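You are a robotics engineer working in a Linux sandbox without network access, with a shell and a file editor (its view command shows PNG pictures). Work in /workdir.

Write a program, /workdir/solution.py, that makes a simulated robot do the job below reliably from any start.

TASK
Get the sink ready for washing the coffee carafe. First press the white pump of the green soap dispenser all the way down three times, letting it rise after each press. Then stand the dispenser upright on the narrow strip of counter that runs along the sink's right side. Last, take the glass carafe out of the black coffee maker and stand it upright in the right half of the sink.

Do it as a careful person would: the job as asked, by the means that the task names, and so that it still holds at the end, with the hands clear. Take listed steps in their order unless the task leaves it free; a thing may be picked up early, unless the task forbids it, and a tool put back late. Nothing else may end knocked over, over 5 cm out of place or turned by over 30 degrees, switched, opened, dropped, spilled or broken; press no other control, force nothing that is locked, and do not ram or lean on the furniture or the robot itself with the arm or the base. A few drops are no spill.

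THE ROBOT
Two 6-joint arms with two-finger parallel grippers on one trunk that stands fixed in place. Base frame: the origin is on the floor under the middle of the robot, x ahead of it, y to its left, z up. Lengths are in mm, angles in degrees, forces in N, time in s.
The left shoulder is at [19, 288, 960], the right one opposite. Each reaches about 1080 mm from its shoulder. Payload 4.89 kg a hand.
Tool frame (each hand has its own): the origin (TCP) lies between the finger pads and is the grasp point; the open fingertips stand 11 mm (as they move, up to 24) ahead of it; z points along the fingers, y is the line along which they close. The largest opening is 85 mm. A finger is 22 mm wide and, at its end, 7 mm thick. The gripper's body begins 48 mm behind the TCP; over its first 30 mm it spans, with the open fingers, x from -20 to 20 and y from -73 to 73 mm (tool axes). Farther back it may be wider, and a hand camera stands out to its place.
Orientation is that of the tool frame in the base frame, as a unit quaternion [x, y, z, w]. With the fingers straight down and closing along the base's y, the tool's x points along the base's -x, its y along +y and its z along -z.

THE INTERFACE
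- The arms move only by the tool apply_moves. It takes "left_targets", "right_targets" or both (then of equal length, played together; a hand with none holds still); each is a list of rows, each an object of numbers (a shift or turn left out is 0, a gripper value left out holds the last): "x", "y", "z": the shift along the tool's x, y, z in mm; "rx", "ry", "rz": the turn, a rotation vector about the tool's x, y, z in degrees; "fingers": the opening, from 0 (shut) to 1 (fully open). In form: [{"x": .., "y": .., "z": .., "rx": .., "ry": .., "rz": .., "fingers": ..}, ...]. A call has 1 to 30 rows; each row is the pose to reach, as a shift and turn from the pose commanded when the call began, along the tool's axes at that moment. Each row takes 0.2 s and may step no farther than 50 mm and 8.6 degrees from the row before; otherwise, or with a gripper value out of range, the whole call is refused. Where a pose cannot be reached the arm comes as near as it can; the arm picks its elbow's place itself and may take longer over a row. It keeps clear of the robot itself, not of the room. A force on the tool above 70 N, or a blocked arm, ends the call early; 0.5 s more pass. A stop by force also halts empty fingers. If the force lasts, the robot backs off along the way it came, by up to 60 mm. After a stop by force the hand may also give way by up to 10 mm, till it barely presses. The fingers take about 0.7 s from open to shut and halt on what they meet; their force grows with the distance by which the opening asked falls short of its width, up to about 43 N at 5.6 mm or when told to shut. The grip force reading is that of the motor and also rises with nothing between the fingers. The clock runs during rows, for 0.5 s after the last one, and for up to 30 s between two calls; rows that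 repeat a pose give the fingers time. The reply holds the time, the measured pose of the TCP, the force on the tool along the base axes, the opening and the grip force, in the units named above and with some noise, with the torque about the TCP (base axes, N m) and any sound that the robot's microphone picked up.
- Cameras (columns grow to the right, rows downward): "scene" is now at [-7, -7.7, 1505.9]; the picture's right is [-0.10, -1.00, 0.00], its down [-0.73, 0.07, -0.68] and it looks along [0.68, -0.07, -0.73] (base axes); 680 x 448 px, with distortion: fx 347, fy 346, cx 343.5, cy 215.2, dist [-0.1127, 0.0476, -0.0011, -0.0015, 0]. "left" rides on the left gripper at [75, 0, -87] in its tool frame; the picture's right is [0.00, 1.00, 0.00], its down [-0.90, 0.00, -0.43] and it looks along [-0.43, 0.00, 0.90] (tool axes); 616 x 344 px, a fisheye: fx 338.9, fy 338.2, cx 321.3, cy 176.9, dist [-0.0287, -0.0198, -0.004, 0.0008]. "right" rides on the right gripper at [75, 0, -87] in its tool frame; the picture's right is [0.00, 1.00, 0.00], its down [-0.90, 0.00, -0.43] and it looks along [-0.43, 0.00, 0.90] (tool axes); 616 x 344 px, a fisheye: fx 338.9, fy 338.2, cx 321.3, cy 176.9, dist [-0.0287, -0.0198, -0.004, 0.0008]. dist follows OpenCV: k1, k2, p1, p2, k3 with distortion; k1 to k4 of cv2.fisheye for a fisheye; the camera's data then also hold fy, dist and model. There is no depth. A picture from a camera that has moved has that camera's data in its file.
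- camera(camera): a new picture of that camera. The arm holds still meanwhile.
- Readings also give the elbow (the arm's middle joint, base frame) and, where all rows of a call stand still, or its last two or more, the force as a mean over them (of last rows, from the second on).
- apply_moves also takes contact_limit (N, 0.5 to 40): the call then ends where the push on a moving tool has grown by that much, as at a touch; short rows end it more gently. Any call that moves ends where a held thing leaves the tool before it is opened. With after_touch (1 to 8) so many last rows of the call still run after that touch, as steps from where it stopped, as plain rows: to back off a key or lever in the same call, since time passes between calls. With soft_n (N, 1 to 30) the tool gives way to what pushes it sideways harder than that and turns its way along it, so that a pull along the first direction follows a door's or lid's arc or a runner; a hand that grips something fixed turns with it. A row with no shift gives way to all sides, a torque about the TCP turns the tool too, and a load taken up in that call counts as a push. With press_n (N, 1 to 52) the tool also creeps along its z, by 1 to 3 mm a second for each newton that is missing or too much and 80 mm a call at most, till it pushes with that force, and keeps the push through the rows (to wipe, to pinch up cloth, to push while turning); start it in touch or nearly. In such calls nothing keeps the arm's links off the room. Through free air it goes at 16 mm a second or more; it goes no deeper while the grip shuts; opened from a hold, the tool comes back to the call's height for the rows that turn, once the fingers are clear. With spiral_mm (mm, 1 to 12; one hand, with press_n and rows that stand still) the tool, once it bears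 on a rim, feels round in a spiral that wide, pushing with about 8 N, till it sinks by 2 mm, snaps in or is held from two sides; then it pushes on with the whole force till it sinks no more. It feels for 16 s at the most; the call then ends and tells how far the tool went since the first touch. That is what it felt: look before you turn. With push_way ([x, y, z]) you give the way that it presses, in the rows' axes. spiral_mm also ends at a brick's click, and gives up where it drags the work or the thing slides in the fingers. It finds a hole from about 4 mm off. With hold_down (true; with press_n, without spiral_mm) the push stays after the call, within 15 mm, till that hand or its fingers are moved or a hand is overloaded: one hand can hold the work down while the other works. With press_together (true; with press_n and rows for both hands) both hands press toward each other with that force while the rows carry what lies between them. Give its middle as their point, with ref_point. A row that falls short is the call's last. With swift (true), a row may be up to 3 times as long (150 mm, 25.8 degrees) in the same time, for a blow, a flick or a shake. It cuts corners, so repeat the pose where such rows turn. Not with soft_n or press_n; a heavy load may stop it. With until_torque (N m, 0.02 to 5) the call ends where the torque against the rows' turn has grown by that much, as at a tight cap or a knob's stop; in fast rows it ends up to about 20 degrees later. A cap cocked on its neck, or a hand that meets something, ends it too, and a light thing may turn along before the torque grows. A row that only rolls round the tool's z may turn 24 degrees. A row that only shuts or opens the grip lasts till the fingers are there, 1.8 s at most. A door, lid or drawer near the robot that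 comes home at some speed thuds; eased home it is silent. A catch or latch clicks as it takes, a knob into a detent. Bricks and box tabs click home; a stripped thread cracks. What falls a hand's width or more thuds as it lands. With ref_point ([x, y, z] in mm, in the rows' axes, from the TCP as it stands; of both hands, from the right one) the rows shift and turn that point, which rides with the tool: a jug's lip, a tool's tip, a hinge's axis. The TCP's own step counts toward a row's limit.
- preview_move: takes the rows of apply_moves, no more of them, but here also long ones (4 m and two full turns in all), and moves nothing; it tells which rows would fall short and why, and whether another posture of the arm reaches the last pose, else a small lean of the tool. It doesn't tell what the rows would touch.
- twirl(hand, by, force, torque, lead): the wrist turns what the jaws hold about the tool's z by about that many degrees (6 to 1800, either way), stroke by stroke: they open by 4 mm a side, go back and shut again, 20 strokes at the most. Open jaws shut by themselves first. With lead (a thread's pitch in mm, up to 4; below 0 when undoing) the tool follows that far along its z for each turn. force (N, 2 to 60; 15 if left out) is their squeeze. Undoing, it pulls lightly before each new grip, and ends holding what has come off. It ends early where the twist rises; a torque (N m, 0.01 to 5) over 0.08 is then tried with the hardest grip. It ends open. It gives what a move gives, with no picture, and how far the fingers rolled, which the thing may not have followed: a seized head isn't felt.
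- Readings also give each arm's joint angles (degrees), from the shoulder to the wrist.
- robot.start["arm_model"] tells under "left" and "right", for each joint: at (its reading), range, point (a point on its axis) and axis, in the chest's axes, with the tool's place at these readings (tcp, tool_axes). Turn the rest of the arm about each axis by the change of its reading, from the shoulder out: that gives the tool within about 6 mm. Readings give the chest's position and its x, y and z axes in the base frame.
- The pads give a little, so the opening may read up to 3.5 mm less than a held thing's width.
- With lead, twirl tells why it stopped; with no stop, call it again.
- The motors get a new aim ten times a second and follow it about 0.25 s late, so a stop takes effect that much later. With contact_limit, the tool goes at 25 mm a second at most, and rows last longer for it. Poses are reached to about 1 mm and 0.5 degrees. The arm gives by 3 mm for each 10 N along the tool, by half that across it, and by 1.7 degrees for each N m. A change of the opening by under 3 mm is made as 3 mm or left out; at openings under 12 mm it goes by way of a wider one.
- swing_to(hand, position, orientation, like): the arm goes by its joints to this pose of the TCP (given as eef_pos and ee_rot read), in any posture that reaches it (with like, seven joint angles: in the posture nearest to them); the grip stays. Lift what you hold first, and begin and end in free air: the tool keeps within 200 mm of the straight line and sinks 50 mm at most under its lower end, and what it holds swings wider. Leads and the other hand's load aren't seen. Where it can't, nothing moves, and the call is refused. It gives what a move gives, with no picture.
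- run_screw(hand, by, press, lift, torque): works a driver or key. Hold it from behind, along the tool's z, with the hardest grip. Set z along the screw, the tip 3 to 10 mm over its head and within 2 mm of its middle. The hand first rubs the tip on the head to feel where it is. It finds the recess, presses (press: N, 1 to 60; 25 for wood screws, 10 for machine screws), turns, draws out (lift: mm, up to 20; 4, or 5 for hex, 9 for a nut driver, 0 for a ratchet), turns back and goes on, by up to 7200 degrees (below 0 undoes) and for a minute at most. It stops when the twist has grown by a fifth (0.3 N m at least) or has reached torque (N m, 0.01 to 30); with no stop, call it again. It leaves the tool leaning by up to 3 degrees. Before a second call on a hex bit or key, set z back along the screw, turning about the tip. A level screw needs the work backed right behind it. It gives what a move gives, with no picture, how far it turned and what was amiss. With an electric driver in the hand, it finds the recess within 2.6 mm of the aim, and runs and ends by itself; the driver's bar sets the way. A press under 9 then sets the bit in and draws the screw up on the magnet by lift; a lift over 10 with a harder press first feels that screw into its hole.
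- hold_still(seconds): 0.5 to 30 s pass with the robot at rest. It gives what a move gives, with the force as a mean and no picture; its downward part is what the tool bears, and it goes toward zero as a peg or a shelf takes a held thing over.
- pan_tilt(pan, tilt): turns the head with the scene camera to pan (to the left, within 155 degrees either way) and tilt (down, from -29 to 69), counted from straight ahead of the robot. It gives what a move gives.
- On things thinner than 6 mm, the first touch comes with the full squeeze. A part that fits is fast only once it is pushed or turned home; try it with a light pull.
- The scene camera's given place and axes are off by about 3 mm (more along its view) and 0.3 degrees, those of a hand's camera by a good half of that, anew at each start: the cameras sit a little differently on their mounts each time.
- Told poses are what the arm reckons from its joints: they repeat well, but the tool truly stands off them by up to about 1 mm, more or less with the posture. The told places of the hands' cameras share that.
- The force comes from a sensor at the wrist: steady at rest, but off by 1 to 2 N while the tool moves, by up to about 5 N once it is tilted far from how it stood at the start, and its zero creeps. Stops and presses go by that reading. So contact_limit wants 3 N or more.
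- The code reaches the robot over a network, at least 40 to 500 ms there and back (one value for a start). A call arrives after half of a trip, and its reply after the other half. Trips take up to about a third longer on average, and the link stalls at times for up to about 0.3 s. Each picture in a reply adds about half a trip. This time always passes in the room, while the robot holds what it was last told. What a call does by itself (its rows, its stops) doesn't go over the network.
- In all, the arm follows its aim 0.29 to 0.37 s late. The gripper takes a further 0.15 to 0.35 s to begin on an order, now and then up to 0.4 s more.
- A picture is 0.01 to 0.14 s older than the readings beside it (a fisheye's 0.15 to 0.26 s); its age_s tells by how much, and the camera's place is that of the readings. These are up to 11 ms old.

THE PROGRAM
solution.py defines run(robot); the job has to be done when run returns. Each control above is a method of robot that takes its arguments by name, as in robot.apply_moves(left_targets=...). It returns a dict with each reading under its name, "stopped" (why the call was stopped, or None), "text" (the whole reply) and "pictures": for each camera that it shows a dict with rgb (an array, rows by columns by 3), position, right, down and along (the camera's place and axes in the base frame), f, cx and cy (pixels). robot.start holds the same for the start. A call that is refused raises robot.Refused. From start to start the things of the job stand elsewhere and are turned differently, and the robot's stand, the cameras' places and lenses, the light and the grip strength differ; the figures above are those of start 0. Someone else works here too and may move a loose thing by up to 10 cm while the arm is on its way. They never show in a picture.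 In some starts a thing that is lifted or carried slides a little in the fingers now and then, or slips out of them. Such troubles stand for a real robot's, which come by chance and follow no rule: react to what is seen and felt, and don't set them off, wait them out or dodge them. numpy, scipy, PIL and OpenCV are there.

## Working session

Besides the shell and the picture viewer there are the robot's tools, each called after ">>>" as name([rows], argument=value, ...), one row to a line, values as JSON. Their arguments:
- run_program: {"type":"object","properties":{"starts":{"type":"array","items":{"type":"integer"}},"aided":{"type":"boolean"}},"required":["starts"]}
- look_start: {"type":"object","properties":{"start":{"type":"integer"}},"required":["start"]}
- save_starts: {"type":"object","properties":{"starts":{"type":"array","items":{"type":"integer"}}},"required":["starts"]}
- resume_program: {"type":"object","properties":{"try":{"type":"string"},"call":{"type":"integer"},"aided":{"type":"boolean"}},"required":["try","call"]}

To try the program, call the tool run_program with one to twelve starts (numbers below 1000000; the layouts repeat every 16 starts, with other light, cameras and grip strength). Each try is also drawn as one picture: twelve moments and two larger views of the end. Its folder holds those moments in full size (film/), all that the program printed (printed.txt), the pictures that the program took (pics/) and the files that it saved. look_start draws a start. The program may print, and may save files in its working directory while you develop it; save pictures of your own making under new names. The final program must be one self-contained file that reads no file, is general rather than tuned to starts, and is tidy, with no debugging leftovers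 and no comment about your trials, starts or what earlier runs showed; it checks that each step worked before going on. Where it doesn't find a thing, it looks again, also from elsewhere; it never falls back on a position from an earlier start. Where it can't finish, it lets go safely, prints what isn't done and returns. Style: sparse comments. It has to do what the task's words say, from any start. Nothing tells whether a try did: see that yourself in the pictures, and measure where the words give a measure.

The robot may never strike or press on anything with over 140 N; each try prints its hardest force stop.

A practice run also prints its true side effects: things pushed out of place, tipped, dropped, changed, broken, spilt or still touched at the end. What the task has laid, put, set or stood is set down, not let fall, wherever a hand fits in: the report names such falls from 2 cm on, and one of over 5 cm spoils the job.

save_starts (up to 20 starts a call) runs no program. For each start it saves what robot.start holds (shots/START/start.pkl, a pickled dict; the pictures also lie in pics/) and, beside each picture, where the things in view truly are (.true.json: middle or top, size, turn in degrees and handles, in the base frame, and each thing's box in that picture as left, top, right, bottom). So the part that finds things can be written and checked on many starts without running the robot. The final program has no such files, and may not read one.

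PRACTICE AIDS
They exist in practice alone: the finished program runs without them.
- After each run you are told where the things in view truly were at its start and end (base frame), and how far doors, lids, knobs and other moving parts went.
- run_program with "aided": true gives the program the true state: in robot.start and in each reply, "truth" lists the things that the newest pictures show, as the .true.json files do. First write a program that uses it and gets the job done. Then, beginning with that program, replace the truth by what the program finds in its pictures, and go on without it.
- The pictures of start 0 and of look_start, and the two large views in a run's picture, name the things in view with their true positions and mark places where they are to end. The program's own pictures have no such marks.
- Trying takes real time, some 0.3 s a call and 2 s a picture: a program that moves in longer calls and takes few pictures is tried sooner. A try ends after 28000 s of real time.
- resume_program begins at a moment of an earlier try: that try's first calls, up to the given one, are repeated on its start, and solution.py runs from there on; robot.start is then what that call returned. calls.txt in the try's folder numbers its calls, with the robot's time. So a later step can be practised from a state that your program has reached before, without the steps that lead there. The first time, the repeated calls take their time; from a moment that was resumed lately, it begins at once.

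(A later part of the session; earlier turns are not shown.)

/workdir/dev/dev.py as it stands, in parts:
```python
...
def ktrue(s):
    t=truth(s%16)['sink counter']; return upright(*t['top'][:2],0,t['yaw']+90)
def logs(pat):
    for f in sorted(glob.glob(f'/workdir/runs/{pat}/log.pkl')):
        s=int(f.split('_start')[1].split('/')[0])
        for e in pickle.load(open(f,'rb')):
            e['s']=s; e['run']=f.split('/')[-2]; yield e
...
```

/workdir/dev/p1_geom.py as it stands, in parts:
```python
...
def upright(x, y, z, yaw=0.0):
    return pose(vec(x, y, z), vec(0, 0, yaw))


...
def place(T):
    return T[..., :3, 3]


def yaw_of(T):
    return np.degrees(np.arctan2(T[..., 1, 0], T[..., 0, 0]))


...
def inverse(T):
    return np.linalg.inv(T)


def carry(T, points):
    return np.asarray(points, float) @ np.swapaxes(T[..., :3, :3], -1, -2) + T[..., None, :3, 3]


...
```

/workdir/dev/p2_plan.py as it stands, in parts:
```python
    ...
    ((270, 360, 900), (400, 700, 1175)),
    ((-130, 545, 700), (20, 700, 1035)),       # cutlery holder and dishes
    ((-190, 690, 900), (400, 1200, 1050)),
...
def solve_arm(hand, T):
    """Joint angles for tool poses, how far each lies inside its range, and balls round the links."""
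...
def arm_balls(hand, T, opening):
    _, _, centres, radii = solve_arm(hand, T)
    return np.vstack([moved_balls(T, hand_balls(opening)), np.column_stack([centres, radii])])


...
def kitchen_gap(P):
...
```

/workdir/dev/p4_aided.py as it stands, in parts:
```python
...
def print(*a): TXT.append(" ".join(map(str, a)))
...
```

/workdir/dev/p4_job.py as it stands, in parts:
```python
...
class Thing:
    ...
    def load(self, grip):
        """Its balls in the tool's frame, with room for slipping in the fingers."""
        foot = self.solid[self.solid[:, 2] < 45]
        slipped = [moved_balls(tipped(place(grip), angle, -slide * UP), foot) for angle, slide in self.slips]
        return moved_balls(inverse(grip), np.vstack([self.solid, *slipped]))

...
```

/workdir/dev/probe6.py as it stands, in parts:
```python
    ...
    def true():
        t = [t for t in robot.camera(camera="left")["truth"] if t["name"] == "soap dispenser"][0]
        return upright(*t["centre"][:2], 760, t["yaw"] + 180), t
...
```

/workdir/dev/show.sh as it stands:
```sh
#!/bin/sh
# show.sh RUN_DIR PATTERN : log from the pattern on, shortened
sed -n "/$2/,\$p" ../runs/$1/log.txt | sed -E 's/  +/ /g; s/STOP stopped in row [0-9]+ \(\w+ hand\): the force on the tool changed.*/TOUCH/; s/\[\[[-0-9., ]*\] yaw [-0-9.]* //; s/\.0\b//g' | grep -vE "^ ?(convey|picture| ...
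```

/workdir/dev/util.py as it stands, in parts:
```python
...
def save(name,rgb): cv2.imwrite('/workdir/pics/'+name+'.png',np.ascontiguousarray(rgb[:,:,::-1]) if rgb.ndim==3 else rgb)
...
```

```bash
cd /workdir/dev; cat p5_debug.py; cat p6_inject.py; cat dev.py
```

```text
import pickle, time, traceback
TXT, LOG, STATE = [], [], {}
def tilt_of(T): return np.degrees(np.arccos(np.clip(T[..., 2, 2], -1, 1)))
def say(*a): TXT.append(" ".join(map(str, a)))
def kpose(job, T):
    D = inverse(job.room.kitchen) @ T
    return f"{place(D)} yaw {yaw_of(D):.1f}"
def wrap(cls, name, after=None):
    f = getattr(cls, name)
    def g(self, *a, **k):
        STATE["d"] = STATE.get("d", 0) + 1
        t = time.process_time()
        if cls is Job: STATE["tag"] = name; STATE["job"] = self
        try: r = f(self, *a, **k)
        finally: STATE["d"] -= 1
        say(" " * STATE["d"] + name, after(self, r, *a) if after else r, f"({time.process_time() - t:.1f}s)")
        return r
    setattr(cls, name, g)
def truth_of(name):
    t = STATE.get("truth", {}).get(name)
    return "" if t is None else f"[{t['centre']} yaw {t.get('yaw')} tilt {t.get('tilt')} {t.get('foot_top_z', t.get('now'))}]"
NAMES = {"dispenser": "soap dispenser", "carafe": "coffee carafe"}
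def seen(job, r, thing, *a):
    return f"{thing.name} {r} " + ("" if thing.pose is None else f"{place(thing.pose)} {yaw_of(thing.pose):.0f} K {kpose(job, thing.pose)} {truth_of(NAMES[thing.name])}")
for n in ("locate", "still_there", "take", "shift", "glimpse", "release"): wrap(Job, n, seen)
wrap(Job, "touch_down"); wrap(Job, "unload"); wrap(Job, "deliver", lambda j, r, *a: kpose(j, r))
wrap(Job, "roll_upright")
wrap(Job, "survey", lambda j, r: f"K {place(j.room.kitchen)} {yaw_of(j.room.kitchen):.1f} M {kpose(j, j.room.machine)} mount {j.arm.mount_error}")
wrap(Job, "press"); wrap(Job, "pump"); wrap(Job, "convey")
def planned(j, r, thing, tried):
    if r is None: return None
    g, goal, way = r
    m = lambda T: j.room.merit(j.arm.hand, [T[None]], thing.opening, ignore=[thing.name], enough=99)[0].round()
    T = eased([thing.way_out()[-1] @ g, *way], 10)
    gap, slack = j.room.clearance(j.arm.hand, T, thing.widths[1], thing.load(g), [thing.name])
    return f"lean {180 - tilt_of(g):.0f} at {place(g)} goal {kpose(j, goal)} merit {m(thing.pose @ g)} {m(goal @ g)} way gap {gap.min():.0f} slack {slack.min():.0f}"
wrap(Job, "plan", planned)
_fih = find_held_carafe
def find_held_carafe(*a):
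    r = _fih(*a); say("      in hand q %.2f angle %.1f slide" % (r[1], -turn_of(inverse(a[1]) @ r[0])[1]), carry(inverse(r[0]) @ a[1], [a[2]])[0] - a[2], truth_of("coffee carafe")); return r
_fid = find_held_dispenser
def find_held_dispenser(*a):
    r = _fid(*a); say("      in hand q %.2f dispenser moved" % r[1], place(r[0]) - place(a[1]), "planned foot %.1f" % place(a[1])[2], truth_of("soap dispenser")); return r
wrap(Room, "route", lambda s, r, *a: None if r is None else len(r))
for c in (Dispenser, Carafe): wrap(c, "find", lambda s, r, *a: f"q {r[1]:.2f}")
_again = find_again
def find_again(*a):
    r = _again(*a); say("      again q %.2f shift %s" % (r[1], place(r[0]) - place(a[2]))); return r
_fk, _fm = find_kitchen, find_machine
def find_kitchen(*a):
    r = _fk(*a); say("      kitchen q %.2f" % r[1]); return r
def find_machine(*a):
    r = _fm(*a); say("      machine q %.2f" % r[1]); return r
_view = Arm.view
def view(self, picture=None):
    v = _view(self, picture)
    LOG.append(dict(n=len(LOG), hand=self.hand, pic=v.picture, truth=STATE.get("last"), tool=self.tool, opening=self.opening, tag=STATE.get("tag", "start"), shift=self.tool[:3, :3] @ self.mount_error))
    say("      picture", len(LOG) - 1)
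    return v
Arm.view = view
class Spy:
    def __init__(self, robot): self.r = robot; self.start = robot.start; self.Refused = robot.Refused; self.keys = set(); self.n = 0
    def __getattr__(self, name):
        def call(**k):
            r = getattr(self.r, name)(**k); self.n += 1
            STATE["last"] = r.get("truth")
            for t in r.get("truth") or []: STATE.setdefault("truth", {})[t["name"]] = t
            for key in r:
                if key not in self.keys: self.keys.add(key); STATE.setdefault("keys", []).append(key)
            if name in ("apply_moves", "hold_still"):
                h = "right" if "right_targets" in k else "left" if "left_targets" in k or "job" not in STATE else STATE["job"].arm.hand
                extra = [l for l in r["text"].split("\n") if not l.startswith(("left", "right", "t:", "chest", "head", "stopped"))]
                job = STATE.get("job"); tr = ""
                if job and job.held: tr = truth_of(NAMES[job.held.name])
                if STATE.get("tag") in ("press", "still_there") and r[h + "_opening"] < 3: tr = truth_of("soap dispenser pump").split("None ")[-1]
                say(f"        #{self.n} t {r['t']} {h[0]} n{len(k.get(h + '_targets', []))} cl {k.get('contact_limit', '-')} at {np.array(r[h + '_eef_pos'])} F {np.array(r[h + '_force'])} o {r[h + '_opening']}", tr, ("STOP " + r["stopped"][:110]) if r["stopped"] else "", extra or "")
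            return r
        return call
_run = run
def run(robot):
    np.set_printoptions(precision=1, suppress=True)
    try: _run(Spy(robot))
    except Exception: say(traceback.format_exc()); print(traceback.format_exc()[-600:])
    finally:
        say(STATE.get("keys"))
        open("log.txt", "w").write("\n".join(TXT) + "\n")
        pickle.dump(LOG, open("log.pkl", "wb"))


TAB = np.array([[941.0, 96.0], [940.0, 81.0], [582.0, 716.0], [683.0, 736.0], [915.0, 67.0], [563.0, 704.0], [642.0, 620.0], [757.0, 750.0], [684.0, 665.0], [587.0, 651.0], [572.0, 681.0], [964.0, -22.0], [895.0, 71.0], [957.0, 4.0], [1022.0, 139.0], [931.0, 93.0]])
SCEN = dict(SCENARIOS)
def once(cls, name, cond, before=None, after=None):
    f = getattr(cls, name); done = []
    def g(self, *a, **k):
        hit = not done and cond(self, *a)
        if hit:
            done.append(1); say("!! inject", name)
            if before: before(self, *a)
        r = f(self, *a, **k)
        if hit and after: r = after(self, r, *a)
        return r
    setattr(cls, name, g)
def offset(job, thing, dx, dy, yaw=0):
    d = job.room.kitchen[:3, :3] @ [dx, dy, 0]
    thing.settle(pose(d) @ thing.pose @ upright(0, 0, 0, yaw), True)
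def throw(e): raise e
_run2 = run
def run(robot):
    c = [t for t in robot.start["truth"] if t["name"] == "soap dispenser"][0]["centre"][:2]
    for s in SCEN[int(norm(TAB - c).argmin())].split():
        if s == "swap": once(Job, "pump", lambda j: True, lambda j: throw(OutOfReach("test")))
        if s == "moved1": once(Job, "locate", lambda j, t: t.name == "dispenser", after=lambda j, r, t: offset(j, t, 40, 85, 40))
        if s == "moved2": once(Job, "plan", lambda j, t, _: t.name == "dispenser", lambda j, t, _: offset(j, t, 45, 30, 30))
        if s == "moved3": once(Job, "plan", lambda j, t, _: t.name == "carafe", lambda j, t, _: offset(j, t, -8, 8, -15))
        if s == "miss": once(Job, "touch_down", lambda j, h: j.held.name == "dispenser", lambda j, h: j.arm.follow([pose(j.room.kitchen[:3, :3] @ [-90, -35, 0]) @ j.arm.tool], 10))
        if s == "blind": once(Job, "look_round", lambda j, *a: True, lambda j, *a: (STATE.update(hv=j.hand_views[:]), [v.hidden.fill(1) for v in j.hand_views + j.scene_views]))
        if s == "drop1":
            def d1(j, corners, step):
                a = j.arm; a.follow([raised(a.tool, 12)], 4); a.grip(a.opening + 3); a.grip(60); a.follow([corners[-1]], 5); a.grip(0)
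            once(Job, "convey", lambda j, *a: j.held.name == "dispenser", d1)
        if s == "drop2":
            def d2(j, corners, step):
                a = j.arm; a.follow([pose(j.room.kitchen[:3, :3] @ [0, 0, -62]) @ a.tool], 4, contact_limit=4); a.grip(a.opening + 3); a.grip(45); a.follow([raised(a.tool, 70)], 5); a.grip(0)
            once(Job, "convey", lambda j, c, step: j.held.name == "carafe" and step == 25, d2)
        if s[:5] == "pivot":
            def weak(j, h, want=int(s[5:7]), o=float(s[8:] or 12.2)):
                a = j.arm; top = a.tool; t = np.radians(want)
                a.follow([a.at_height(h + (134 * np.sin(t) + 72 * np.cos(t) - 72 if want < 60 else 105))], 8)
                for k in range(5):
                    a.send(np.array([a.tool]), o + 0.3 * k); a.send(np.array([a.tool]), 0)
                    if STATE["truth"]["coffee carafe"]["tilt"] >= want - 8 or a.opening < 4: break
                a.follow([top], 8)
            once(Job, "touch_down", lambda j, h: j.held.name == "carafe", weak)
        if s[:5] == "slide":
            once(Arm, "grip", lambda a, o: o == 0, lambda a, o, n=float(s[5:]): a.follow([raised(a.tool, n)], 4))
        if s[:4] == "fall":
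            def f(j, corners, step, q=[float(v) for v in s[4:].split(",")]):
                a, K = j.arm, j.room.kitchen
                foot = place(j.held.pose); spot = carry(K, [[q[0], q[1], SINK_FLOOR]])[0]
                a.follow([pose(spot - foot + 20 * UP) @ a.tool], 15)
                az = np.radians(q[2] + yaw_of(K)); c = place(a.tool)
                a.follow([pose(c, 28 * np.array([-np.sin(az), np.cos(az), 0])) @ pose(-c) @ a.tool], 15)
                a.grip(70); a.follow([raised(a.tool, 120)], 15); a.grip(0)
            once(Job, "convey", lambda j, c, step: j.held.name == "dispenser" and step == 25, f)
        if s == "block":
            def b(j, r, corners, step): return False
            once(Job, "convey", lambda j, c, step: j.held.name == "carafe" and step == 25, after=b)
        if s == "quit": once(Job, "convey", lambda j, c, step: j.held.name == "carafe" and step == 25, after=lambda j, r, *a: throw(Trouble("test")))
    _run2(robot)
import json,pickle,glob,time,os,sys
exec(''.join(open('/workdir/dev/'+f).read() for f in ('p1_geom.py','p2_plan.py','p3_see.py','p4_job.py')))
from util import truth,start,save,loadpic
from util import grid as sheet
np.set_printoptions(precision=1,suppress=True,linewidth=200)
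def tilt_of(T): return np.degrees(np.arccos(np.clip(T[..., 2, 2], -1, 1)))
def ktrue(s):
    t=truth(s%16)['sink counter']; return upright(*t['top'][:2],0,t['yaw']+90)
def logs(pat):
    for f in sorted(glob.glob(f'/workdir/runs/{pat}/log.pkl')):
        s=int(f.split('_start')[1].split('/')[0])
        for e in pickle.load(open(f,'rb')):
            e['s']=s; e['run']=f.split('/')[-2]; yield e
_M={}
def mount(s,h):
    if (s,h) not in _M:
        st=start(s); T=tool_of(st,h)
        F,q=refine(OPEN_FINGERS,[View(st['pictures'][h])],T,(3,3,3,0,0,0),(12,12,8,5,3,2.5))
        _M[s,h]=-place(inverse(T)@F)
    return _M[s,h]
def hview(e):
    v=View(e['pic'],e['shift'] if 'shift' in e else e['tool'][:3,:3]@mount(e['s'],e['hand']))
    if e.get('tool') is not None: v.hide_fingers(e['tool'],e['opening'])
    return v
def tpose(e,name):
    for t in e['truth'] or []:
        if t['name']==name:
            if name=='soap dispenser': return upright(*t['centre'][:2],t['foot_top_z'][0],t['yaw']+180),t['tilt']
            return upright(*t['centre'][:2],t['foot_top_z'][0],t['yaw'])@pose((-20.5,0,0)),t['tilt']
    return None,None
def draw(model,view,T,k=2,crop=None,flip=True):
    im=cv2.resize((255*(view.picture['rgb']/255.)**0.7).astype(np.uint8),None,fx=k,fy=k,interpolation=cv2.INTER_CUBIC)
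    h=cv2.resize(view.hidden,None,fx=k,fy=k,interpolation=0)>0; im[h,2]=im[h,2]//2+100
    P,n,off,st=matches(view,model.outline(T,view),T,2.5)
    uv=view.project(carry(T,P))
    for p,o,s in zip(uv,off,st):
        cv2.circle(im,tuple(int(round(x)) for x in (p+.5)*k-.5),1,(0,255,255) if s>.5 and abs(o)<1.5 else (255,0,0),-1)
    if crop and len(uv):
        c=((uv.min(0)+uv.max(0))/2*k).astype(int); x=np.clip(c[0]-crop[0]//2,0,im.shape[1]-crop[0]); y=np.clip(c[1]-crop[1]//2,0,im.shape[0]-crop[1])
        x,y=max(x,0),max(y,0); im=im[y:y+crop[1],x:x+crop[0]]
    return (im[::-1,::-1] if flip and view.picture['model']=='fisheye' else im).copy()
def tool_of(st,h): return pose(st[h+'_eef_pos'],Rotation.from_quat(st[h+'_ee_rot']).as_rotvec(degrees=True))
def startviews(s):
    st=start(s); vs={k:View(p,tool_of(st,k)[:3,:3]@mount(s,k) if k in SIDE else 0) for k,p in st['pictures'].items()}
    for h in SIDE:
        vs['scene'].hide_balls(arm_balls(h,tool_of(st,h),85)); vs[h].hide_fingers(tool_of(st,h),85)
    return vs
```

```bash
cd /workdir/dev; ./show.sh 041_start5 inject | head -90; ls ../runs/041_start5
```

```text
!! inject convey
 #64 t 133.9 l n14 cl - at [690.9 633.4 962.5] F [-0.5 -0.4 -2.9] o 30.2 tilt 0 [830, 967]] 
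 #65 t 137.7 l n15 cl - at [690.7 633.4 962.6] F [-0.5 -0.4 -3.2] o 30.2 tilt 28 [826, 985]] 
 #66 t 139.8 l n3 cl - at [690.7 633.4 962.6] F [ 0. -0.6 -0.2] o 69.8 tilt 96 [749, 815]] 
 #67 t 143 l n12 cl - at [ 690.6 633.1 1082.5] F [ 0.2 -0.6 -0.6] o 69.8 tilt 96 [748, 816]] 
 #68 t 145.2 l n3 cl - at [ 690.6 633.1 1082.5] F [ 0.4 -0.3 -0.3] o 0 tilt 96 [748, 816]] 
 #69 t 148.9 l n14 cl - at [ 627.6 573.4 1089.7] F [-0.5 0.3 -0.6] o 0 tilt 96 [748, 816]] 
 #70 t 152.3 l n13 cl - at [ 730.4 410.2 1092.8] F [-0.8 0.4 0.1] o 0 tilt 96 [748, 816]] 
 deliver [ 99.7 -3. 911.1] yaw 140.1 (0.2s)
 #71 t 154.4 l n3 cl - at [ 730.4 410.2 1092.8] F [-1.1 0.3 0.5] o 64.1 
 #72 t 158.6 l n17 cl 10 at [ 730.1 410.2 1162.1] F [-1. 0. -0.4] o 64.1 
 release dispenser None [729.7 410. 911.1] 140 K [ 99.7 -3. 911.1] yaw 140.1 tilt 96 [748, 816]] (0.0s)
 #73 t 161.8 l n9 cl - at [ 704.8 452.8 1207.4] F [-0.5 -0.4 -0.4] o 85.3 
 find q 0.00 (0.1s)
 find q 0.25 (1.5s)
 glimpse dispenser False [729.7 410. 911.1] 140 K [ 99.6 -3.9 911.1] yaw 140.1 tilt 96 [748, 816]] (1.5s)
 #76 t 168.7 l n19 cl - at [ 610. 378.9 1176.6] F [-0.5 0.3 0. ] o 85.3 
 find q 0.61 (1.8s)
 #78 t 174.8 l n16 cl - at [ 647.3 704.5 1079.9] F [-0.8 -0.1 -0.5] o 85.3 
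 find q 0.56 (1.7s)
 locate dispenser None [694.1 716.9 784. ] -171 K [ 63. 302.9 784. ] yaw -170.6 tilt 96 [748, 816]] (6.0s)
 plan lean 65 at [ 0. 0. 50.] goal [ 80. -3. 910.] yaw -0 merit 13 24 way gap 33 slack 16 (0.8s)
 #80 t 183.4 l n22 cl - at [682. 796. 847.7] F [-1.1 0. 0.4] o 85.3 
 again q 0.25 shift [-1.7 2.7 0. ]
 still_there dispenser True [692.4 719.6 784. ] -171 K [ 61.3 305.6 784. ] yaw -170.9 tilt 96 [748, 816]] (0.2s)
 #82 t 188 l n17 cl 6 at [687.3 770.2 795.7] F [-1.6 0.6 0.6] o 85.3 ['the left forearm leant on something, up to 53 N', 'hardest press of base, trunk or arm so far: 53 N
 #83 t 189.4 l n3 cl - at [687.3 770.2 795.5] F [-1.2 0.4 0.3] o 85.3 ['the left forearm leant on something, up to 53 N', 'hardest press of base, trunk or arm so far: 53 
 #84 t 193.7 l n17 cl 10 at [679.6 798.1 847. ] F [-1. -0.1 0.1] o 85.3 ['the left forearm leant on something, up to 52 N', 'hardest press of base, trunk or arm so far: 5
 release dispenser None [692.4 719.6 784. ] -171 K [ 61.3 305.6 784. ] yaw -170.9 tilt 96 [748, 816]] (0.0s)
 take dispenser False [692.4 719.6 784. ] -171 K [ 61.3 305.6 784. ] yaw -170.9 tilt 96 [748, 816]] (0.8s)
 #85 t 197.9 l n14 cl - at [ 668.4 762.9 1080.2] F [-0.2 0.3 -0.7] o 85.3 ['hardest press of base, trunk or arm so far: 53 N']
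 find q 0.60 (1.6s)
 #87 t 203.4 l n14 cl - at [ 674.6 706.1 1080.3] F [-0.7 0.6 -0.4] o 85.3 ['hardest press of base, trunk or arm so far: 53 N']
 #88 t 207.1 l n14 cl - at [ 678.7 667.7 1079.8] F [-0.6 0.6 0.1] o 85.3 ['hardest press of base, trunk or arm so far: 53 N']
 find q 0.50 (1.6s)
 find q 0.69 (2.0s)
 glimpse dispenser True [704.6 730.8 784. ] -168 K [ 73.4 316.9 784. ] yaw -167.5 tilt 96 [748, 816]] (2.0s)
 #91 t 215.4 l n17 cl - at [ 554.6 690.7 1024.8] F [-0.1 -0.1 0.5] o 85.3 ['hardest press of base, trunk or arm so far: 53 N']
 find q 0.38 (2.1s)
 find q 0.69 (2.8s)
 glimpse dispenser True [703.9 728.8 784. ] -168 K [ 72.7 314.9 784. ] yaw -167.7 tilt 96 [748, 816]] (2.8s)
 #94 t 224.5 l n14 cl - at [ 567.9 806.9 1024.6] F [-1.1 -0.1 0. ] o 85.3 ['hardest press of base, trunk or arm so far: 53 N']
 find q 0.54 (1.8s)
 find q 0.59 (2.6s)
 glimpse dispenser False [703.9 728.8 784. ] -168 K [ 72.7 314.9 784. ] yaw -167.7 tilt 96 [748, 816]] (2.6s)
 #97 t 234.4 l n21 cl - at [ 602.2 538.5 1001.5] F [-0.7 0.9 -0.4] o 85.3 ['hardest press of base, trunk or arm so far: 53 N']
 find q 0.42 (2.1s)
 find q 0.63 (2.6s)
 glimpse dispenser False [703.9 728.8 784. ] -168 K [ 72.7 314.9 784. ] yaw -167.7 tilt 96 [748, 816]] (2.6s)
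 #100 t 243.2 l n14 cl - at [ 641.1 757.9 1032.8] F [-0.4 -1. -0.2] o 85.3 ['hardest press of base, trunk or arm so far: 53 N']
 #101 t 246.9 l n14 cl - at [ 668.8 911.4 1056.1] F [-0.6 -0.6 -0.9] o 85.3 ['hardest press of base, trunk or arm so far: 53 N']
 find q 0.58 (1.9s)
 locate dispenser None [690.1 714.8 784. ] -173 K [ 59. 300.8 784. ] yaw -172.4 tilt 96 [748, 816]] (22.2s)
 plan lean 65 at [ 0. 0. 50.] goal [ 80. -3. 910.] yaw -0 merit 13 24 way gap 35 slack 16 (0.9s)
 #103 t 254.2 l n14 cl - at [679.4 793.1 847.8] F [-1.2 0.2 0.2] o 85.3 ['hardest press of base, trunk or arm so far: 53 N']
 again q 0.28 shift [2.3 4.4 0. ]
 still_there dispenser True [692.5 719.3 784. ] -171 K [ 61.3 305.3 784. ] yaw -170.9 tilt 96 [748, 816]] (0.3s)
 #105 t 258.9 l n17 cl 6 at [686.9 769.8 795.3] F [-1.6 0.4 0.7] o 85.3 ['the left forearm leant on something, up to 50 N', 'hardest press of base, trunk or arm so far: 5
 #106 t 260.3 l n3 cl - at [686.9 769.7 795.1] F [-2. 0.7 1.2] o 85.3 ['the left forearm leant on something, up to 50 N', 'hardest press of base, trunk or arm so far: 53 
 #107 t 264.6 l n17 cl 10 at [679.9 798.2 847.7] F [-1.2 -0.2 0.2] o 85.3 ['the left forearm leant on something, up to 50 N', 'hardest press of base, trunk or arm so far:
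 release dispenser None [692.5 719.3 784. ] -171 K [ 61.3 305.3 784. ] yaw -170.9 tilt 96 [748, 816]] (0.0s)
 take dispenser False [692.5 719.3 784. ] -171 K [ 61.3 305.3 784. ] yaw -170.9 tilt 96 [748, 816]] (0.9s)
 #108 t 269 l n14 cl - at [ 668.2 761.9 1079.3] F [-0.5 -0.6 -0.1] o 85.3 ['hardest press of base, trunk or arm so far: 53 N']
 find q 0.65 (2.2s)
 #110 t 275.1 l n14 cl - at [ 674.8 706.2 1079.9] F [-1.1 0.2 -0.4] o 85.3 ['hardest press of base, trunk or arm so far: 53 N']
 #111 t 278.7 l n14 cl - at [ 679.1 667.6 1080.2] F [-0.6 0.1 0.2] o 85.3 ['hardest press of base, trunk or arm so far: 53 N']
 find q 0.51 (2.2s)
 find q 0.74 (2.6s)
 glimpse dispenser True [697.2 735.6 784. ] 176 K [ 66. 321.7 784. ] yaw 176.2 tilt 96 [748, 816]] (2.6s)
 #114 t 288.4 l n17 cl - at [ 547. 695.5 1024.2] F [-0.3 -0.1 0.4] o 85.3 ['hardest press of base, trunk or arm so far: 53 N']
 find q 0.49 (2.2s)
 find q 0.71 (2.3s)
 glimpse dispenser True [702.9 727.4 784. ] -169 K [ 71.7 313.5 784. ] yaw -168.5 tilt 96 [748, 816]] (2.3s)
 #117 t 297 l n14 cl - at [ 567.1 804.5 1024.5] F [-1.6 -0.4 0.3] o 85.3 ['hardest press of base, trunk or arm so far: 53 N']
 find q 0.57 (2.0s)
 locate dispenser None [695.4 716. 784. ] -168 K [ 64.3 302.1 784. ] yaw -168.1 tilt 96 [748, 816]] (14.7s)
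 plan lean 65 at [ 0. 0. 50.] goal [100. -3. 910.] yaw -0 merit 13 9 way gap 35 slack 11 (1.0s)
 #119 t 304.7 l n14 cl - at [629.7 776.1 938.6] F [-0.8 0. 0.6] o 85.3 ['hardest press of base, trunk or arm so far: 53 N']
 #120 t 308.3 l n14 cl - at [679.3 793.5 847.6] F [-1.6 0. 0.6] o 85.3 ['hardest press of base, trunk or arm so far: 53 N']
 again q 0.33 shift [-2.2 0.9 0. ]
 still_there dispenser True [693.2 716.9 784. ] -172 K [ 62.1 302.9 784. ] yaw -171.9 tilt 96 [748, 816]] (0.2s)
 #122 t 313.6 l n20 cl 6 at [688.5 767.2 793.9] F [-0.9 0.8 0.1] o 85.3 ['the left forearm leant on something, up to 46 N', 'hardest press of base, trunk or arm so far: 5
 #123 t 315 l n3 cl - at [688.5 767.1 793.7] F [-1.5 0.7 0.3] o 85.3 ['the left forearm leant on something, up to 46 N', 'hardest press of base, trunk or arm so far: 53 N
 #124 t 319.2 l n17 cl 10 at [682.7 796.1 847.6] F [-1. -0.1 0.7] o 85.3 ['the left forearm leant on something, up to 45 N', 'hardest press of base, trunk or arm so far: 
 release dispenser None [693.2 716.9 784. ] -172 K [ 62.1 302.9 784. ] yaw -171.9 tilt 96 [748, 816]] (0.0s)
 take dispenser False [693.2 716.9 784. ] -172 K [ 62.1 302.9 784. ] yaw -171.9 tilt 96 [748, 816]] (1.0s)
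 #125 t 323.8 l n14 cl - at [ 693.3 667.4 1079.8] F [-1.2 0.4 -0.7] o 85.3 ['hardest press of base, trunk or arm so far: 53 N']
 find q 0.49 (2.2s)
 find q 0.59 (2.4s)
 glimpse dispenser False [693.2 716.9 784. ] -172 K [ 62.1 302.9 784. ] yaw -171.9 tilt 96 [748, 816]] (2.4s)
calls.txt
film
film.png
log.pkl
log.txt
pics
printed.txt
solution.py
```

View /workdir/runs/041_start5/film.png

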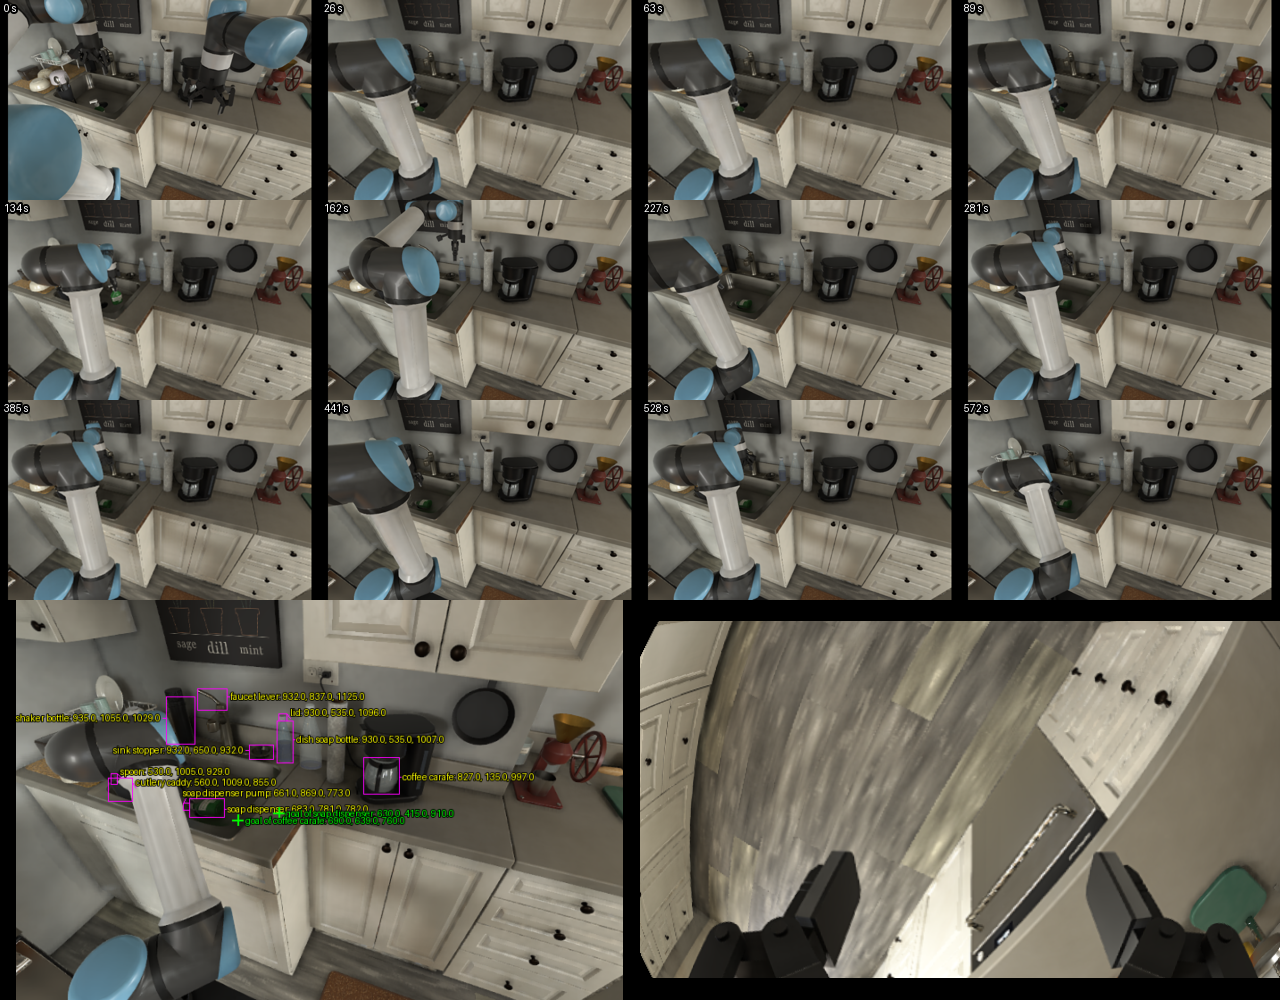

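```bash
cd /workdir/dev; grep -n "survey" ../runs/041_start5/log.txt | cut -c1-200; grep -n "#82 " ../runs/041_start5/log.txt | cut -c1-600; sed -n 78,86p ../runs/041_start5/calls.txt | cut -c1-300; ls ../runs/041_start5/film; grep -l "leant" ../runs/*/log.txt ../runs/*/printed.txt 2>/dev/null
```

```text
10:survey K [630.3 412.8   0. ] -0.3 M [ 221.6 -273.3  910. ] yaw 116.7 mount [-1.7 -1.9  2.2] (8.8s)
152:        #82 t 188.0 l n17 cl 6 at [687.3 770.2 795.7] F [-1.6  0.6  0.6] o 85.3   ['the left forearm leant on something, up to 53 N', 'hardest press of base, trunk or arm so far: 53 N']
78 174.8 s apply_moves
79 174.9 s camera
80 183.4 s apply_moves
81 183.5 s camera
82 188.0 s apply_moves
83 189.4 s apply_moves
84 193.7 s apply_moves
85 197.9 s apply_moves
86 198.1 s camera
00_0s.png
01_26s.png
02_63s.png
03_89s.png
04_134s.png
05_162s.png
06_227s.png
07_281s.png
08_385s.png
09_441s.png
10_528s.png
11_572s.png
../runs/018_start27/log.txt
../runs/025_start47/log.txt
../runs/041_start5/log.txt
../runs/019_start27/printed.txt
```

```bash
cd /workdir/dev; cat > t32.py <<'E'
from dev import *
L=list(logs('041_start5'))
K=upright(630.3,412.8,0,-0.3)
for e in L:
    if e['tag']=='still_there' and place(e['tool'])[2]<860 and e['n']>10:
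        T=e['tool']; print(e['n'],place(T),T[:3,2])
        break
T=T.copy(); T[:3,3]=[687.3,770.2,795.7]
q,slack,c,r=solve_arm('left',T)
print(q,slack)
B=arm_balls('left',T,85)
P=carry(inverse(K),B[:,:3])
g=kitchen_gap(P)-B[:,3]
for p,rr,gg in zip(P,B[:,3],g): print(p,rr,round(gg))
for t in e['truth']: print(t['name'],t.get('centre',t.get('top')),t.get('size'))
E
python t32.py; grep -A25 -i "side effect" ../runs/041_start5/printed.txt | head -40; cat ../runs/041_start5/printed.txt | head -20
```

```text
20 [682.  796.  847.7] [ 0.1 -0.4 -0.9]
[ -46.5   48.    73.   105.2   70.7 -129.8] 40.15500840624381
[ 98.  365.  795.5] 11.0 24
[100.7 373.5 812.7] 12.0 41
[106.3 383.  830.8] 19.0 52
[104.6 392.4 851.7] 19.0 73
[101.2 399.5 868. ] 19.0 89
[ 67.4 388.7 857.3] 22.0 75
[ 12.2 350.4 795.9] 11.0 25
[  7.1 357.6 813.2] 12.0 41
[ -1.2 364.7 831.4] 19.0 52
[ -2.4 374.3 852.3] 19.0 73
[ -1.4 382.2 868.6] 19.0 90
[ 33.9 383.  857.5] 22.0 76
[ 47.3 407.4 904.6] 41.0 99
[ 45.3 419.8 931.9] 41.0 87
[ 43.4 432.3 959.1] 41.0 74
[ 41.4 444.7 986.3] 41.0 62
[  39.5  457.1 1013.6] 41.0 49
[  37.5  469.6 1040.8] 41.0 37
[ 55.4 359.2 894.2] 20.0 114
[ 54.2 366.6 910.5] 20.0 131
[ 36.2 471.2 851.6] 26.0 50
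[ 39.  455.4 876.6] 12.0 80
[ -39.7  373.8 1048.1] 43.0 122
[ -11.7  403.6 1036.5] 43.0 98
[  16.3  433.4 1024.9] 43.0 69
[ -55.7  415.2 1042.7] 43.0 87
[ -81.7  439.6 1042.7] 43.0 63
[-107.7  464.  1042.7] 43.0 38
[-133.7  488.4 1042.7] 43.0 14
[-349.1  229.7 1244.4] 60.0 309
[-316.3  264.7 1215.6] 60.0 269
[-283.4  299.7 1186.8] 60.0 230
[-250.5  334.7 1158. ] 60.0 193
[-217.7  369.7 1129.1] 60.0 157
[-184.8  404.7 1100.3] 60.0 104
[-152.   439.7 1071.5] 60.0 54
[-119.1  474.7 1042.7] 60.0 11
[-244.9  131.8 1244.4] 64.0 272
[-294.1  178.  1244.4] 64.0 284
[-343.3  224.2 1244.4] 64.0 302
[-469.7  -90.2  960. ] 62.0 138
[-426.5  -44.2 1016.9] 62.0 195
[-383.3    1.9 1073.8] 62.0 192
[-340.    47.9 1130.7] 62.0 204
[-296.8   94.  1187.6] 62.0 234
[-253.6  140.  1244.4] 62.0 276
soap dispenser pump [661.0, 869.0, 773.0] None
soap dispenser [683.0, 781.0, 782.0] [78.0, 50.0, 137.0]
sink counter [630.0, 415.0, 910.0] [110.0, 320.0]
coffee carafe [827.0, 135.0, 997.0] [155.0, 108.0, 111.0]
kitchen sink [690.0, 639.0, 760.0] [180.0, 300.0]
cutlery caddy [570.0, 1000.0, 855.0] [100.0, 100.0, 190.0]
sink stopper [932.0, 650.0, 932.0] [100.0, 100.0, 39.0]
faucet lever [932.0, 837.0, 1125.0] None
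dish soap bottle [930.0, 535.0, 1007.0] [60.0, 42.0, 188.0]
ribbed glass bowl [674.0, 1175.0, 958.0] [140.0, 133.0, 85.0]
shaker bottle [935.0, 1055.0, 1029.0] [72.0, 72.0, 233.0]
lid [930.0, 535.0, 1096.0] [28.0, 28.0, 16.0]
Stopped: the dispenser wouldn't stay where it belongs. Not done: stand the dispenser on the strip; stand the carafe in the sink; check that the dispenser still stands on the strip.
```

```bash
cd /workdir/dev; cat util.py | head -40; cat > t33.py <<'E'
from dev import *
import json,glob
seen={}
for s in range(16):
    K=ktrue(s)
    for f in glob.glob(f'/workdir/shots/{s}/pics/*.true.json'):
        for t in json.load(open(f)) if isinstance(json.load(open(f)),list) else json.load(open(f)).get('things',[]):
            n=t['name']
            if any(w in n for w in ('fork','spoon','caddy','knife')):
                c=t.get('centre',t.get('top'))
                seen.setdefault(n,[]).append((s,carry(inverse(K),[c])[0].round(),t.get('size'),t.get('tilt'),t.get('foot_top_z'),None if t.get('yaw') is None else round(t['yaw']-yaw_of(K))))
for n,v in seen.items():
    print(n)
    for x in v[:6]: print('  ',x)
E
python t33.py
```

```text
from base import *
import json, pickle, glob, os
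def truth(s):
    T={}
    for c in ['scene','left','right']:
        for t in json.load(open(f'/workdir/shots/{s}/pics/000_{c}.true.json'))['things']:
            T.setdefault(t['name'],t)
    return T
def kframe(s):
    t=truth(s%16)['sink counter']
    return np.array([t['top'][0],t['top'][1],0.0]), t['yaw']+90
def k2b(s,P):
    o,a=kframe(s); return o+np.asarray(P,float)@turn(UP,a).T
def b2k(s,P):
    o,a=kframe(s); return (np.asarray(P,float)-o)@turn(UP,a)
def start(s): return pickle.load(open(f'/workdir/shots/{s}/start.pkl','rb'))
def loadpic(path):
    path=path.replace('.png','')
    p=json.load(open(path+'.json'))
    p['rgb']=cv2.imread(path+'.png')[:,:,::-1].copy()
    for k in ['position','right','down','along','dist']: p[k]=np.array(p[k],float)
    return p
def tok(s,p):
    o,a=kframe(s); R=turn(UP,a); q=dict(p)
    q['position']=(p['position']-o)@R
    for k in ['right','down','along']: q[k]=p[k]@R
    return q
def save(name,rgb): cv2.imwrite('/workdir/pics/'+name+'.png',np.ascontiguousarray(rgb[:,:,::-1]) if rgb.ndim==3 else rgb)
def grid(ims,n):
    h=max(i.shape[0] for i in ims); w=max(i.shape[1] for i in ims)
    ims=[np.pad(i,((0,h-i.shape[0]),(0,w-i.shape[1]),(0,0))) for i in ims]
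    while len(ims)%n: ims.append(np.zeros_like(ims[0]))
    return np.vstack([np.hstack(ims[i:i+n]) for i in range(0,len(ims),n)])
def plane(p,o,ax,ay,xr,yr,sc,g=10):
    xs=np.arange(xr[0],xr[1],1/sc); ys=np.arange(yr[1],yr[0],-1/sc)
    X,Y=np.meshgrid(xs,ys)
    uv=project(p,np.asarray(o)+X[...,None]*ax+Y[...,None]*ay).astype(np.float32)
    im=cv2.remap(p['rgb'],uv[...,0],uv[...,1],cv2.INTER_CUBIC)
    im=(255*(im/255.)**0.65).astype(np.uint8)
    if g:
```

```bash
cd /workdir/dev; cat > t34.py <<'E'
from dev import *
L=list(logs('041_start5'))
ims=[]
for e in L:
    if e['n'] in (0,2,18,19,20,21):
        im=(255*(e['pic']['rgb']/255.)**0.7).astype(np.uint8)[::-1,::-1]; ims.append(im.copy())
from PIL import Image
a=np.vstack([np.hstack(ims[i:i+2]) for i in (0,2,4)])
Image.fromarray(a).save('o.png')
for e in L[18:24]:
    print(e['n'],[(t['name'],t.get('centre'),t.get('tilt'),t.get('foot_top_z')) for t in e['truth'] if any(w in t['name'] for w in ('fork','spoon','caddy'))])
E
python t34.py
```

```text
18 []
19 [('spoon', [588.0, 967.0, 940.0], 77, [849.0, 1031.0]), ('fork', [541.0, 970.0, 941.0], 76, [849.0, 1034.0]), ('fork', [610.0, 1007.0, 942.0], 77, [849.0, 1035.0]), ('teaspoon', [541.0, 1014.0, 918.0], 77, [849.0, 987.0]), ('spoon', [575.0, 1038.0, 940.0], 77, [849.0, 1031.0]), ('cutlery caddy', [570.0, 1000.0, 855.0], 0, [760.0, 950.0])]
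20 [('cutlery caddy', [570.0, 1000.0, 855.0], 0, [760.0, 950.0])]
21 [('spoon', [589.0, 969.0, 940.0], 76, [849.0, 1031.0]), ('fork', [596.0, 995.0, 927.0], 58, [846.0, 1008.0]), ('fork', [554.0, 984.0, 925.0], 52, [848.0, 1001.0]), ('spoon', [540.0, 1002.0, 929.0], 96, [840.0, 1018.0]), ('teaspoon', [555.0, 1000.0, 910.0], 60, [847.0, 974.0]), ('cutlery caddy', [569.0, 1001.0, 855.0], 0, [760.0, 950.0])]
22 [('fork', [596.0, 995.0, 927.0], 58, [846.0, 1008.0]), ('fork', [554.0, 984.0, 925.0], 52, [848.0, 1001.0]), ('spoon', [540.0, 1002.0, 929.0], 96, [840.0, 1018.0]), ('cutlery caddy', [569.0, 1001.0, 855.0], 0, [760.0, 950.0])]
23 [('spoon', [589.0, 969.0, 940.0], 76, [849.0, 1031.0]), ('fork', [554.0, 984.0, 925.0], 52, [848.0, 1001.0]), ('spoon', [540.0, 1002.0, 929.0], 96, [840.0, 1018.0]), ('teaspoon', [555.0, 1000.0, 910.0], 60, [847.0, 974.0]), ('fork', [596.0, 995.0, 927.0], 58, [846.0, 1008.0]), ('cutlery caddy', [569.0, 1001.0, 855.0], 0, [760.0, 950.0])]
```

View /workdir/dev/o.png

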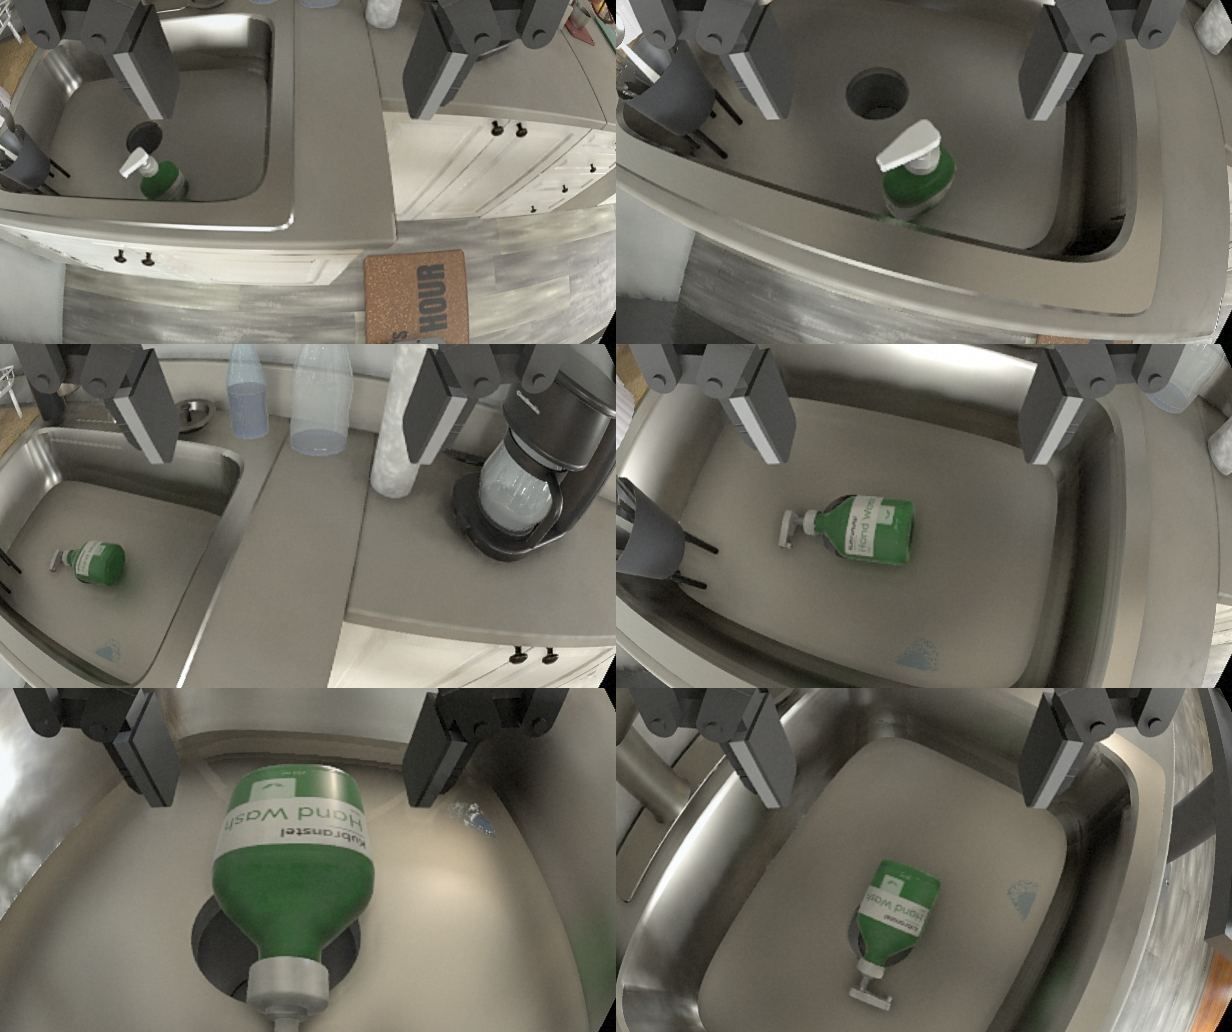

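```bash
cd /workdir/dev; cat > t33.py <<'E'
from dev import *
seen={}
for e in logs('0*'):
    if not e.get('truth'): continue
    K=ktrue(e['s'])
    if e['run'].startswith('041_start5') and e['n']>20: continue
    for t in e['truth']:
        n=t['name']
        if any(w in n for w in ('fork','spoon','caddy','knife')):
            c=carry(inverse(K),[t['centre']])[0]
            seen.setdefault((n,)+tuple((c[:2]/12).round().astype(int)),[]).append((e['s']%16,c.round(),t.get('size'),t.get('tilt'),t.get('foot_top_z'),round((t['yaw']-yaw_of(K))%360)))
for n,v in sorted(seen.items()):
    print(n[0],len(v),sorted({x[0] for x in v}),v[0][1:])
E
timeout 500 python t33.py
```

```text
cutlery caddy 693 [0, 1, 2, 3, 4, 5, 6, 7, 8, 9, 10, 11, 12, 13, 14, 15] (array([-60., 585., 855.]), [100.0, 100.0, 190.0], 0, [760.0, 950.0], 270)
fork 550 [0, 1, 2, 3, 4, 5, 6, 7, 8, 9, 10, 11, 12, 14, 15] (array([-89., 555., 941.]), [24.0, 190.0, 3.0], 76, [849.0, 1034.0], 138)
fork 654 [0, 1, 2, 3, 4, 5, 6, 7, 8, 9, 10, 11, 12, 13, 14, 15] (array([-20., 592., 942.]), [24.0, 190.0, 3.0], 77, [849.0, 1035.0], 281)
spoon 396 [0, 1, 2, 3, 4, 5, 6, 7, 8, 9, 10, 11, 12, 13, 14, 15] (array([-55., 623., 940.]), [39.0, 185.0, 7.0], 77, [849.0, 1031.0], 350)
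spoon 564 [0, 1, 2, 3, 4, 5, 6, 7, 8, 9, 10, 11, 12, 13, 15] (array([-42., 552., 940.]), [39.0, 185.0, 7.0], 77, [849.0, 1031.0], 206)
spoon 96 [11, 14] (array([-42., 552., 940.]), [39.0, 185.0, 7.0], 77, [849.0, 1031.0], 206)
teaspoon 84 [0, 2, 3, 9, 10] (array([-91., 600., 918.]), [30.0, 140.0, 7.0], 77, [849.0, 987.0], 64)
teaspoon 339 [1, 2, 3, 4, 5, 6, 7, 8, 11, 12, 14, 15] (array([-89., 599., 918.]), [30.0, 140.0, 7.0], 77, [849.0, 987.0], 64)
```

```bash
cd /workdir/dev
sed -i 's/((-130, 545, 700), (20, 700, 1035)),       # cutlery/((-130, 520, 700), (20, 700, 1040)),       # cutlery/' p2_plan.py; grep -n cutlery p2_plan.py; cat t31.py; cat t30.py; ./show.sh 041_start0 inject | grep -v "^ *#" | head -40
```

```text
18:    ((-130, 520, 700), (20, 700, 1040)),       # cutlery holder and dishes
from dev import *
from PIL import Image
ims=[]
for run,pick in (('041_start0',range(11,17)),('041_start5',range(11,17))):
    es=list(logs(run))
    for i in pick:
        e=es[i]; v=hview(e); K=ktrue(e['s'])
        T,q=find_lying(v,under_green(v,K,35))
        im=draw(LYING_DISPENSER,v,T,1) if T is not None else v.picture['rgb'].copy()
        im=cv2.resize(im,None,fx=0.66,fy=0.66,interpolation=cv2.INTER_AREA)
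        cv2.putText(im,'%s #%d %s q%.2f'%(run[4:],i,e['tag'],q),(4,14),0,0.45,(255,255,0)); ims.append(im)
Image.fromarray(sheet(ims,3)).save('o.png')
from dev import *
from multiprocessing import Pool
def one(e):
    K=ktrue(e['s']); v=hview(e)
    a=find_standing(DISPENSER, v, under_green(v, K, 82), 5); b=find_lying(v, under_green(v,K,35))
    t=[t for t in e['truth'] or [] if t['name']=='soap dispenser']
    return (e['run'],e['n'],e['tag'],round(a[1],2),round(b[1],2),None if b[0] is None else carry(b[0],[[0,0,68.5]])[0].round(),t and (t[0]['centre'],t[0]['tilt']))
es=[e for e in logs('030_start203') if e['n']>9]+[e for e in logs('035*') if e['tag'] in('start','locate')]
with Pool(2) as p: R=p.map(one,es)
for r in R:
    if r[0].startswith('030') or r[4]>0.45: print(*r)
print(len(R))
!! inject convey
 deliver [100. -2.7 912.1] yaw -70 (0.2s)
 release dispenser None [ 771.4 -118.8 912.1] -115 K [100. -2.7 912.1] yaw -70 tilt 90 [757, 812]] (0.0s)
 find q 0.33 (1.4s)
 find q 0.32 (2.2s)
 glimpse dispenser False [ 771.4 -118.8 912.1] -115 K [100.2 -2.7 912.1] yaw -70 tilt 90 [757, 812]] (2.2s)
 find q 0.31 (1.9s)
 find q 0.36 (2.1s)
 glimpse dispenser False [ 771.4 -118.8 912.1] -115 K [100.1 -2.6 912.1] yaw -70 tilt 90 [757, 812]] (2.1s)
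 find q 0.56 (1.6s)
 find q 0.39 (2.6s)
 find q 0.38 (2.2s)
 glimpse dispenser False [897.3 84.9 784. ] -115 K [ 45.1 230.4 784. ] yaw -69.7 tilt 90 [757, 812]] (2.2s)
 find q 0.53 (2.0s)
 find q 0.36 (2.2s)
 glimpse dispenser False [897.3 84.9 784. ] -115 K [ 45.1 230.4 784. ] yaw -69.7 tilt 90 [757, 812]] (2.2s)
 find q 0.50 (1.8s)
 find q 0.35 (2.0s)
 glimpse dispenser False [897.3 84.9 784. ] -115 K [ 45.1 230.4 784. ] yaw -69.7 tilt 90 [757, 812]] (2.0s)
 find q 0.43 (1.9s)
 find q 0.34 (2.0s)
 glimpse dispenser False [897.3 84.9 784. ] -115 K [ 45.1 230.4 784. ] yaw -69.7 tilt 90 [757, 812]] (2.0s)
 find q 0.00 (0.1s)
 find q 0.32 (1.9s)
 glimpse dispenser False [897.3 84.9 784. ] -115 K [ 45.1 230.4 784. ] yaw -69.7 tilt 90 [757, 812]] (1.9s)
```

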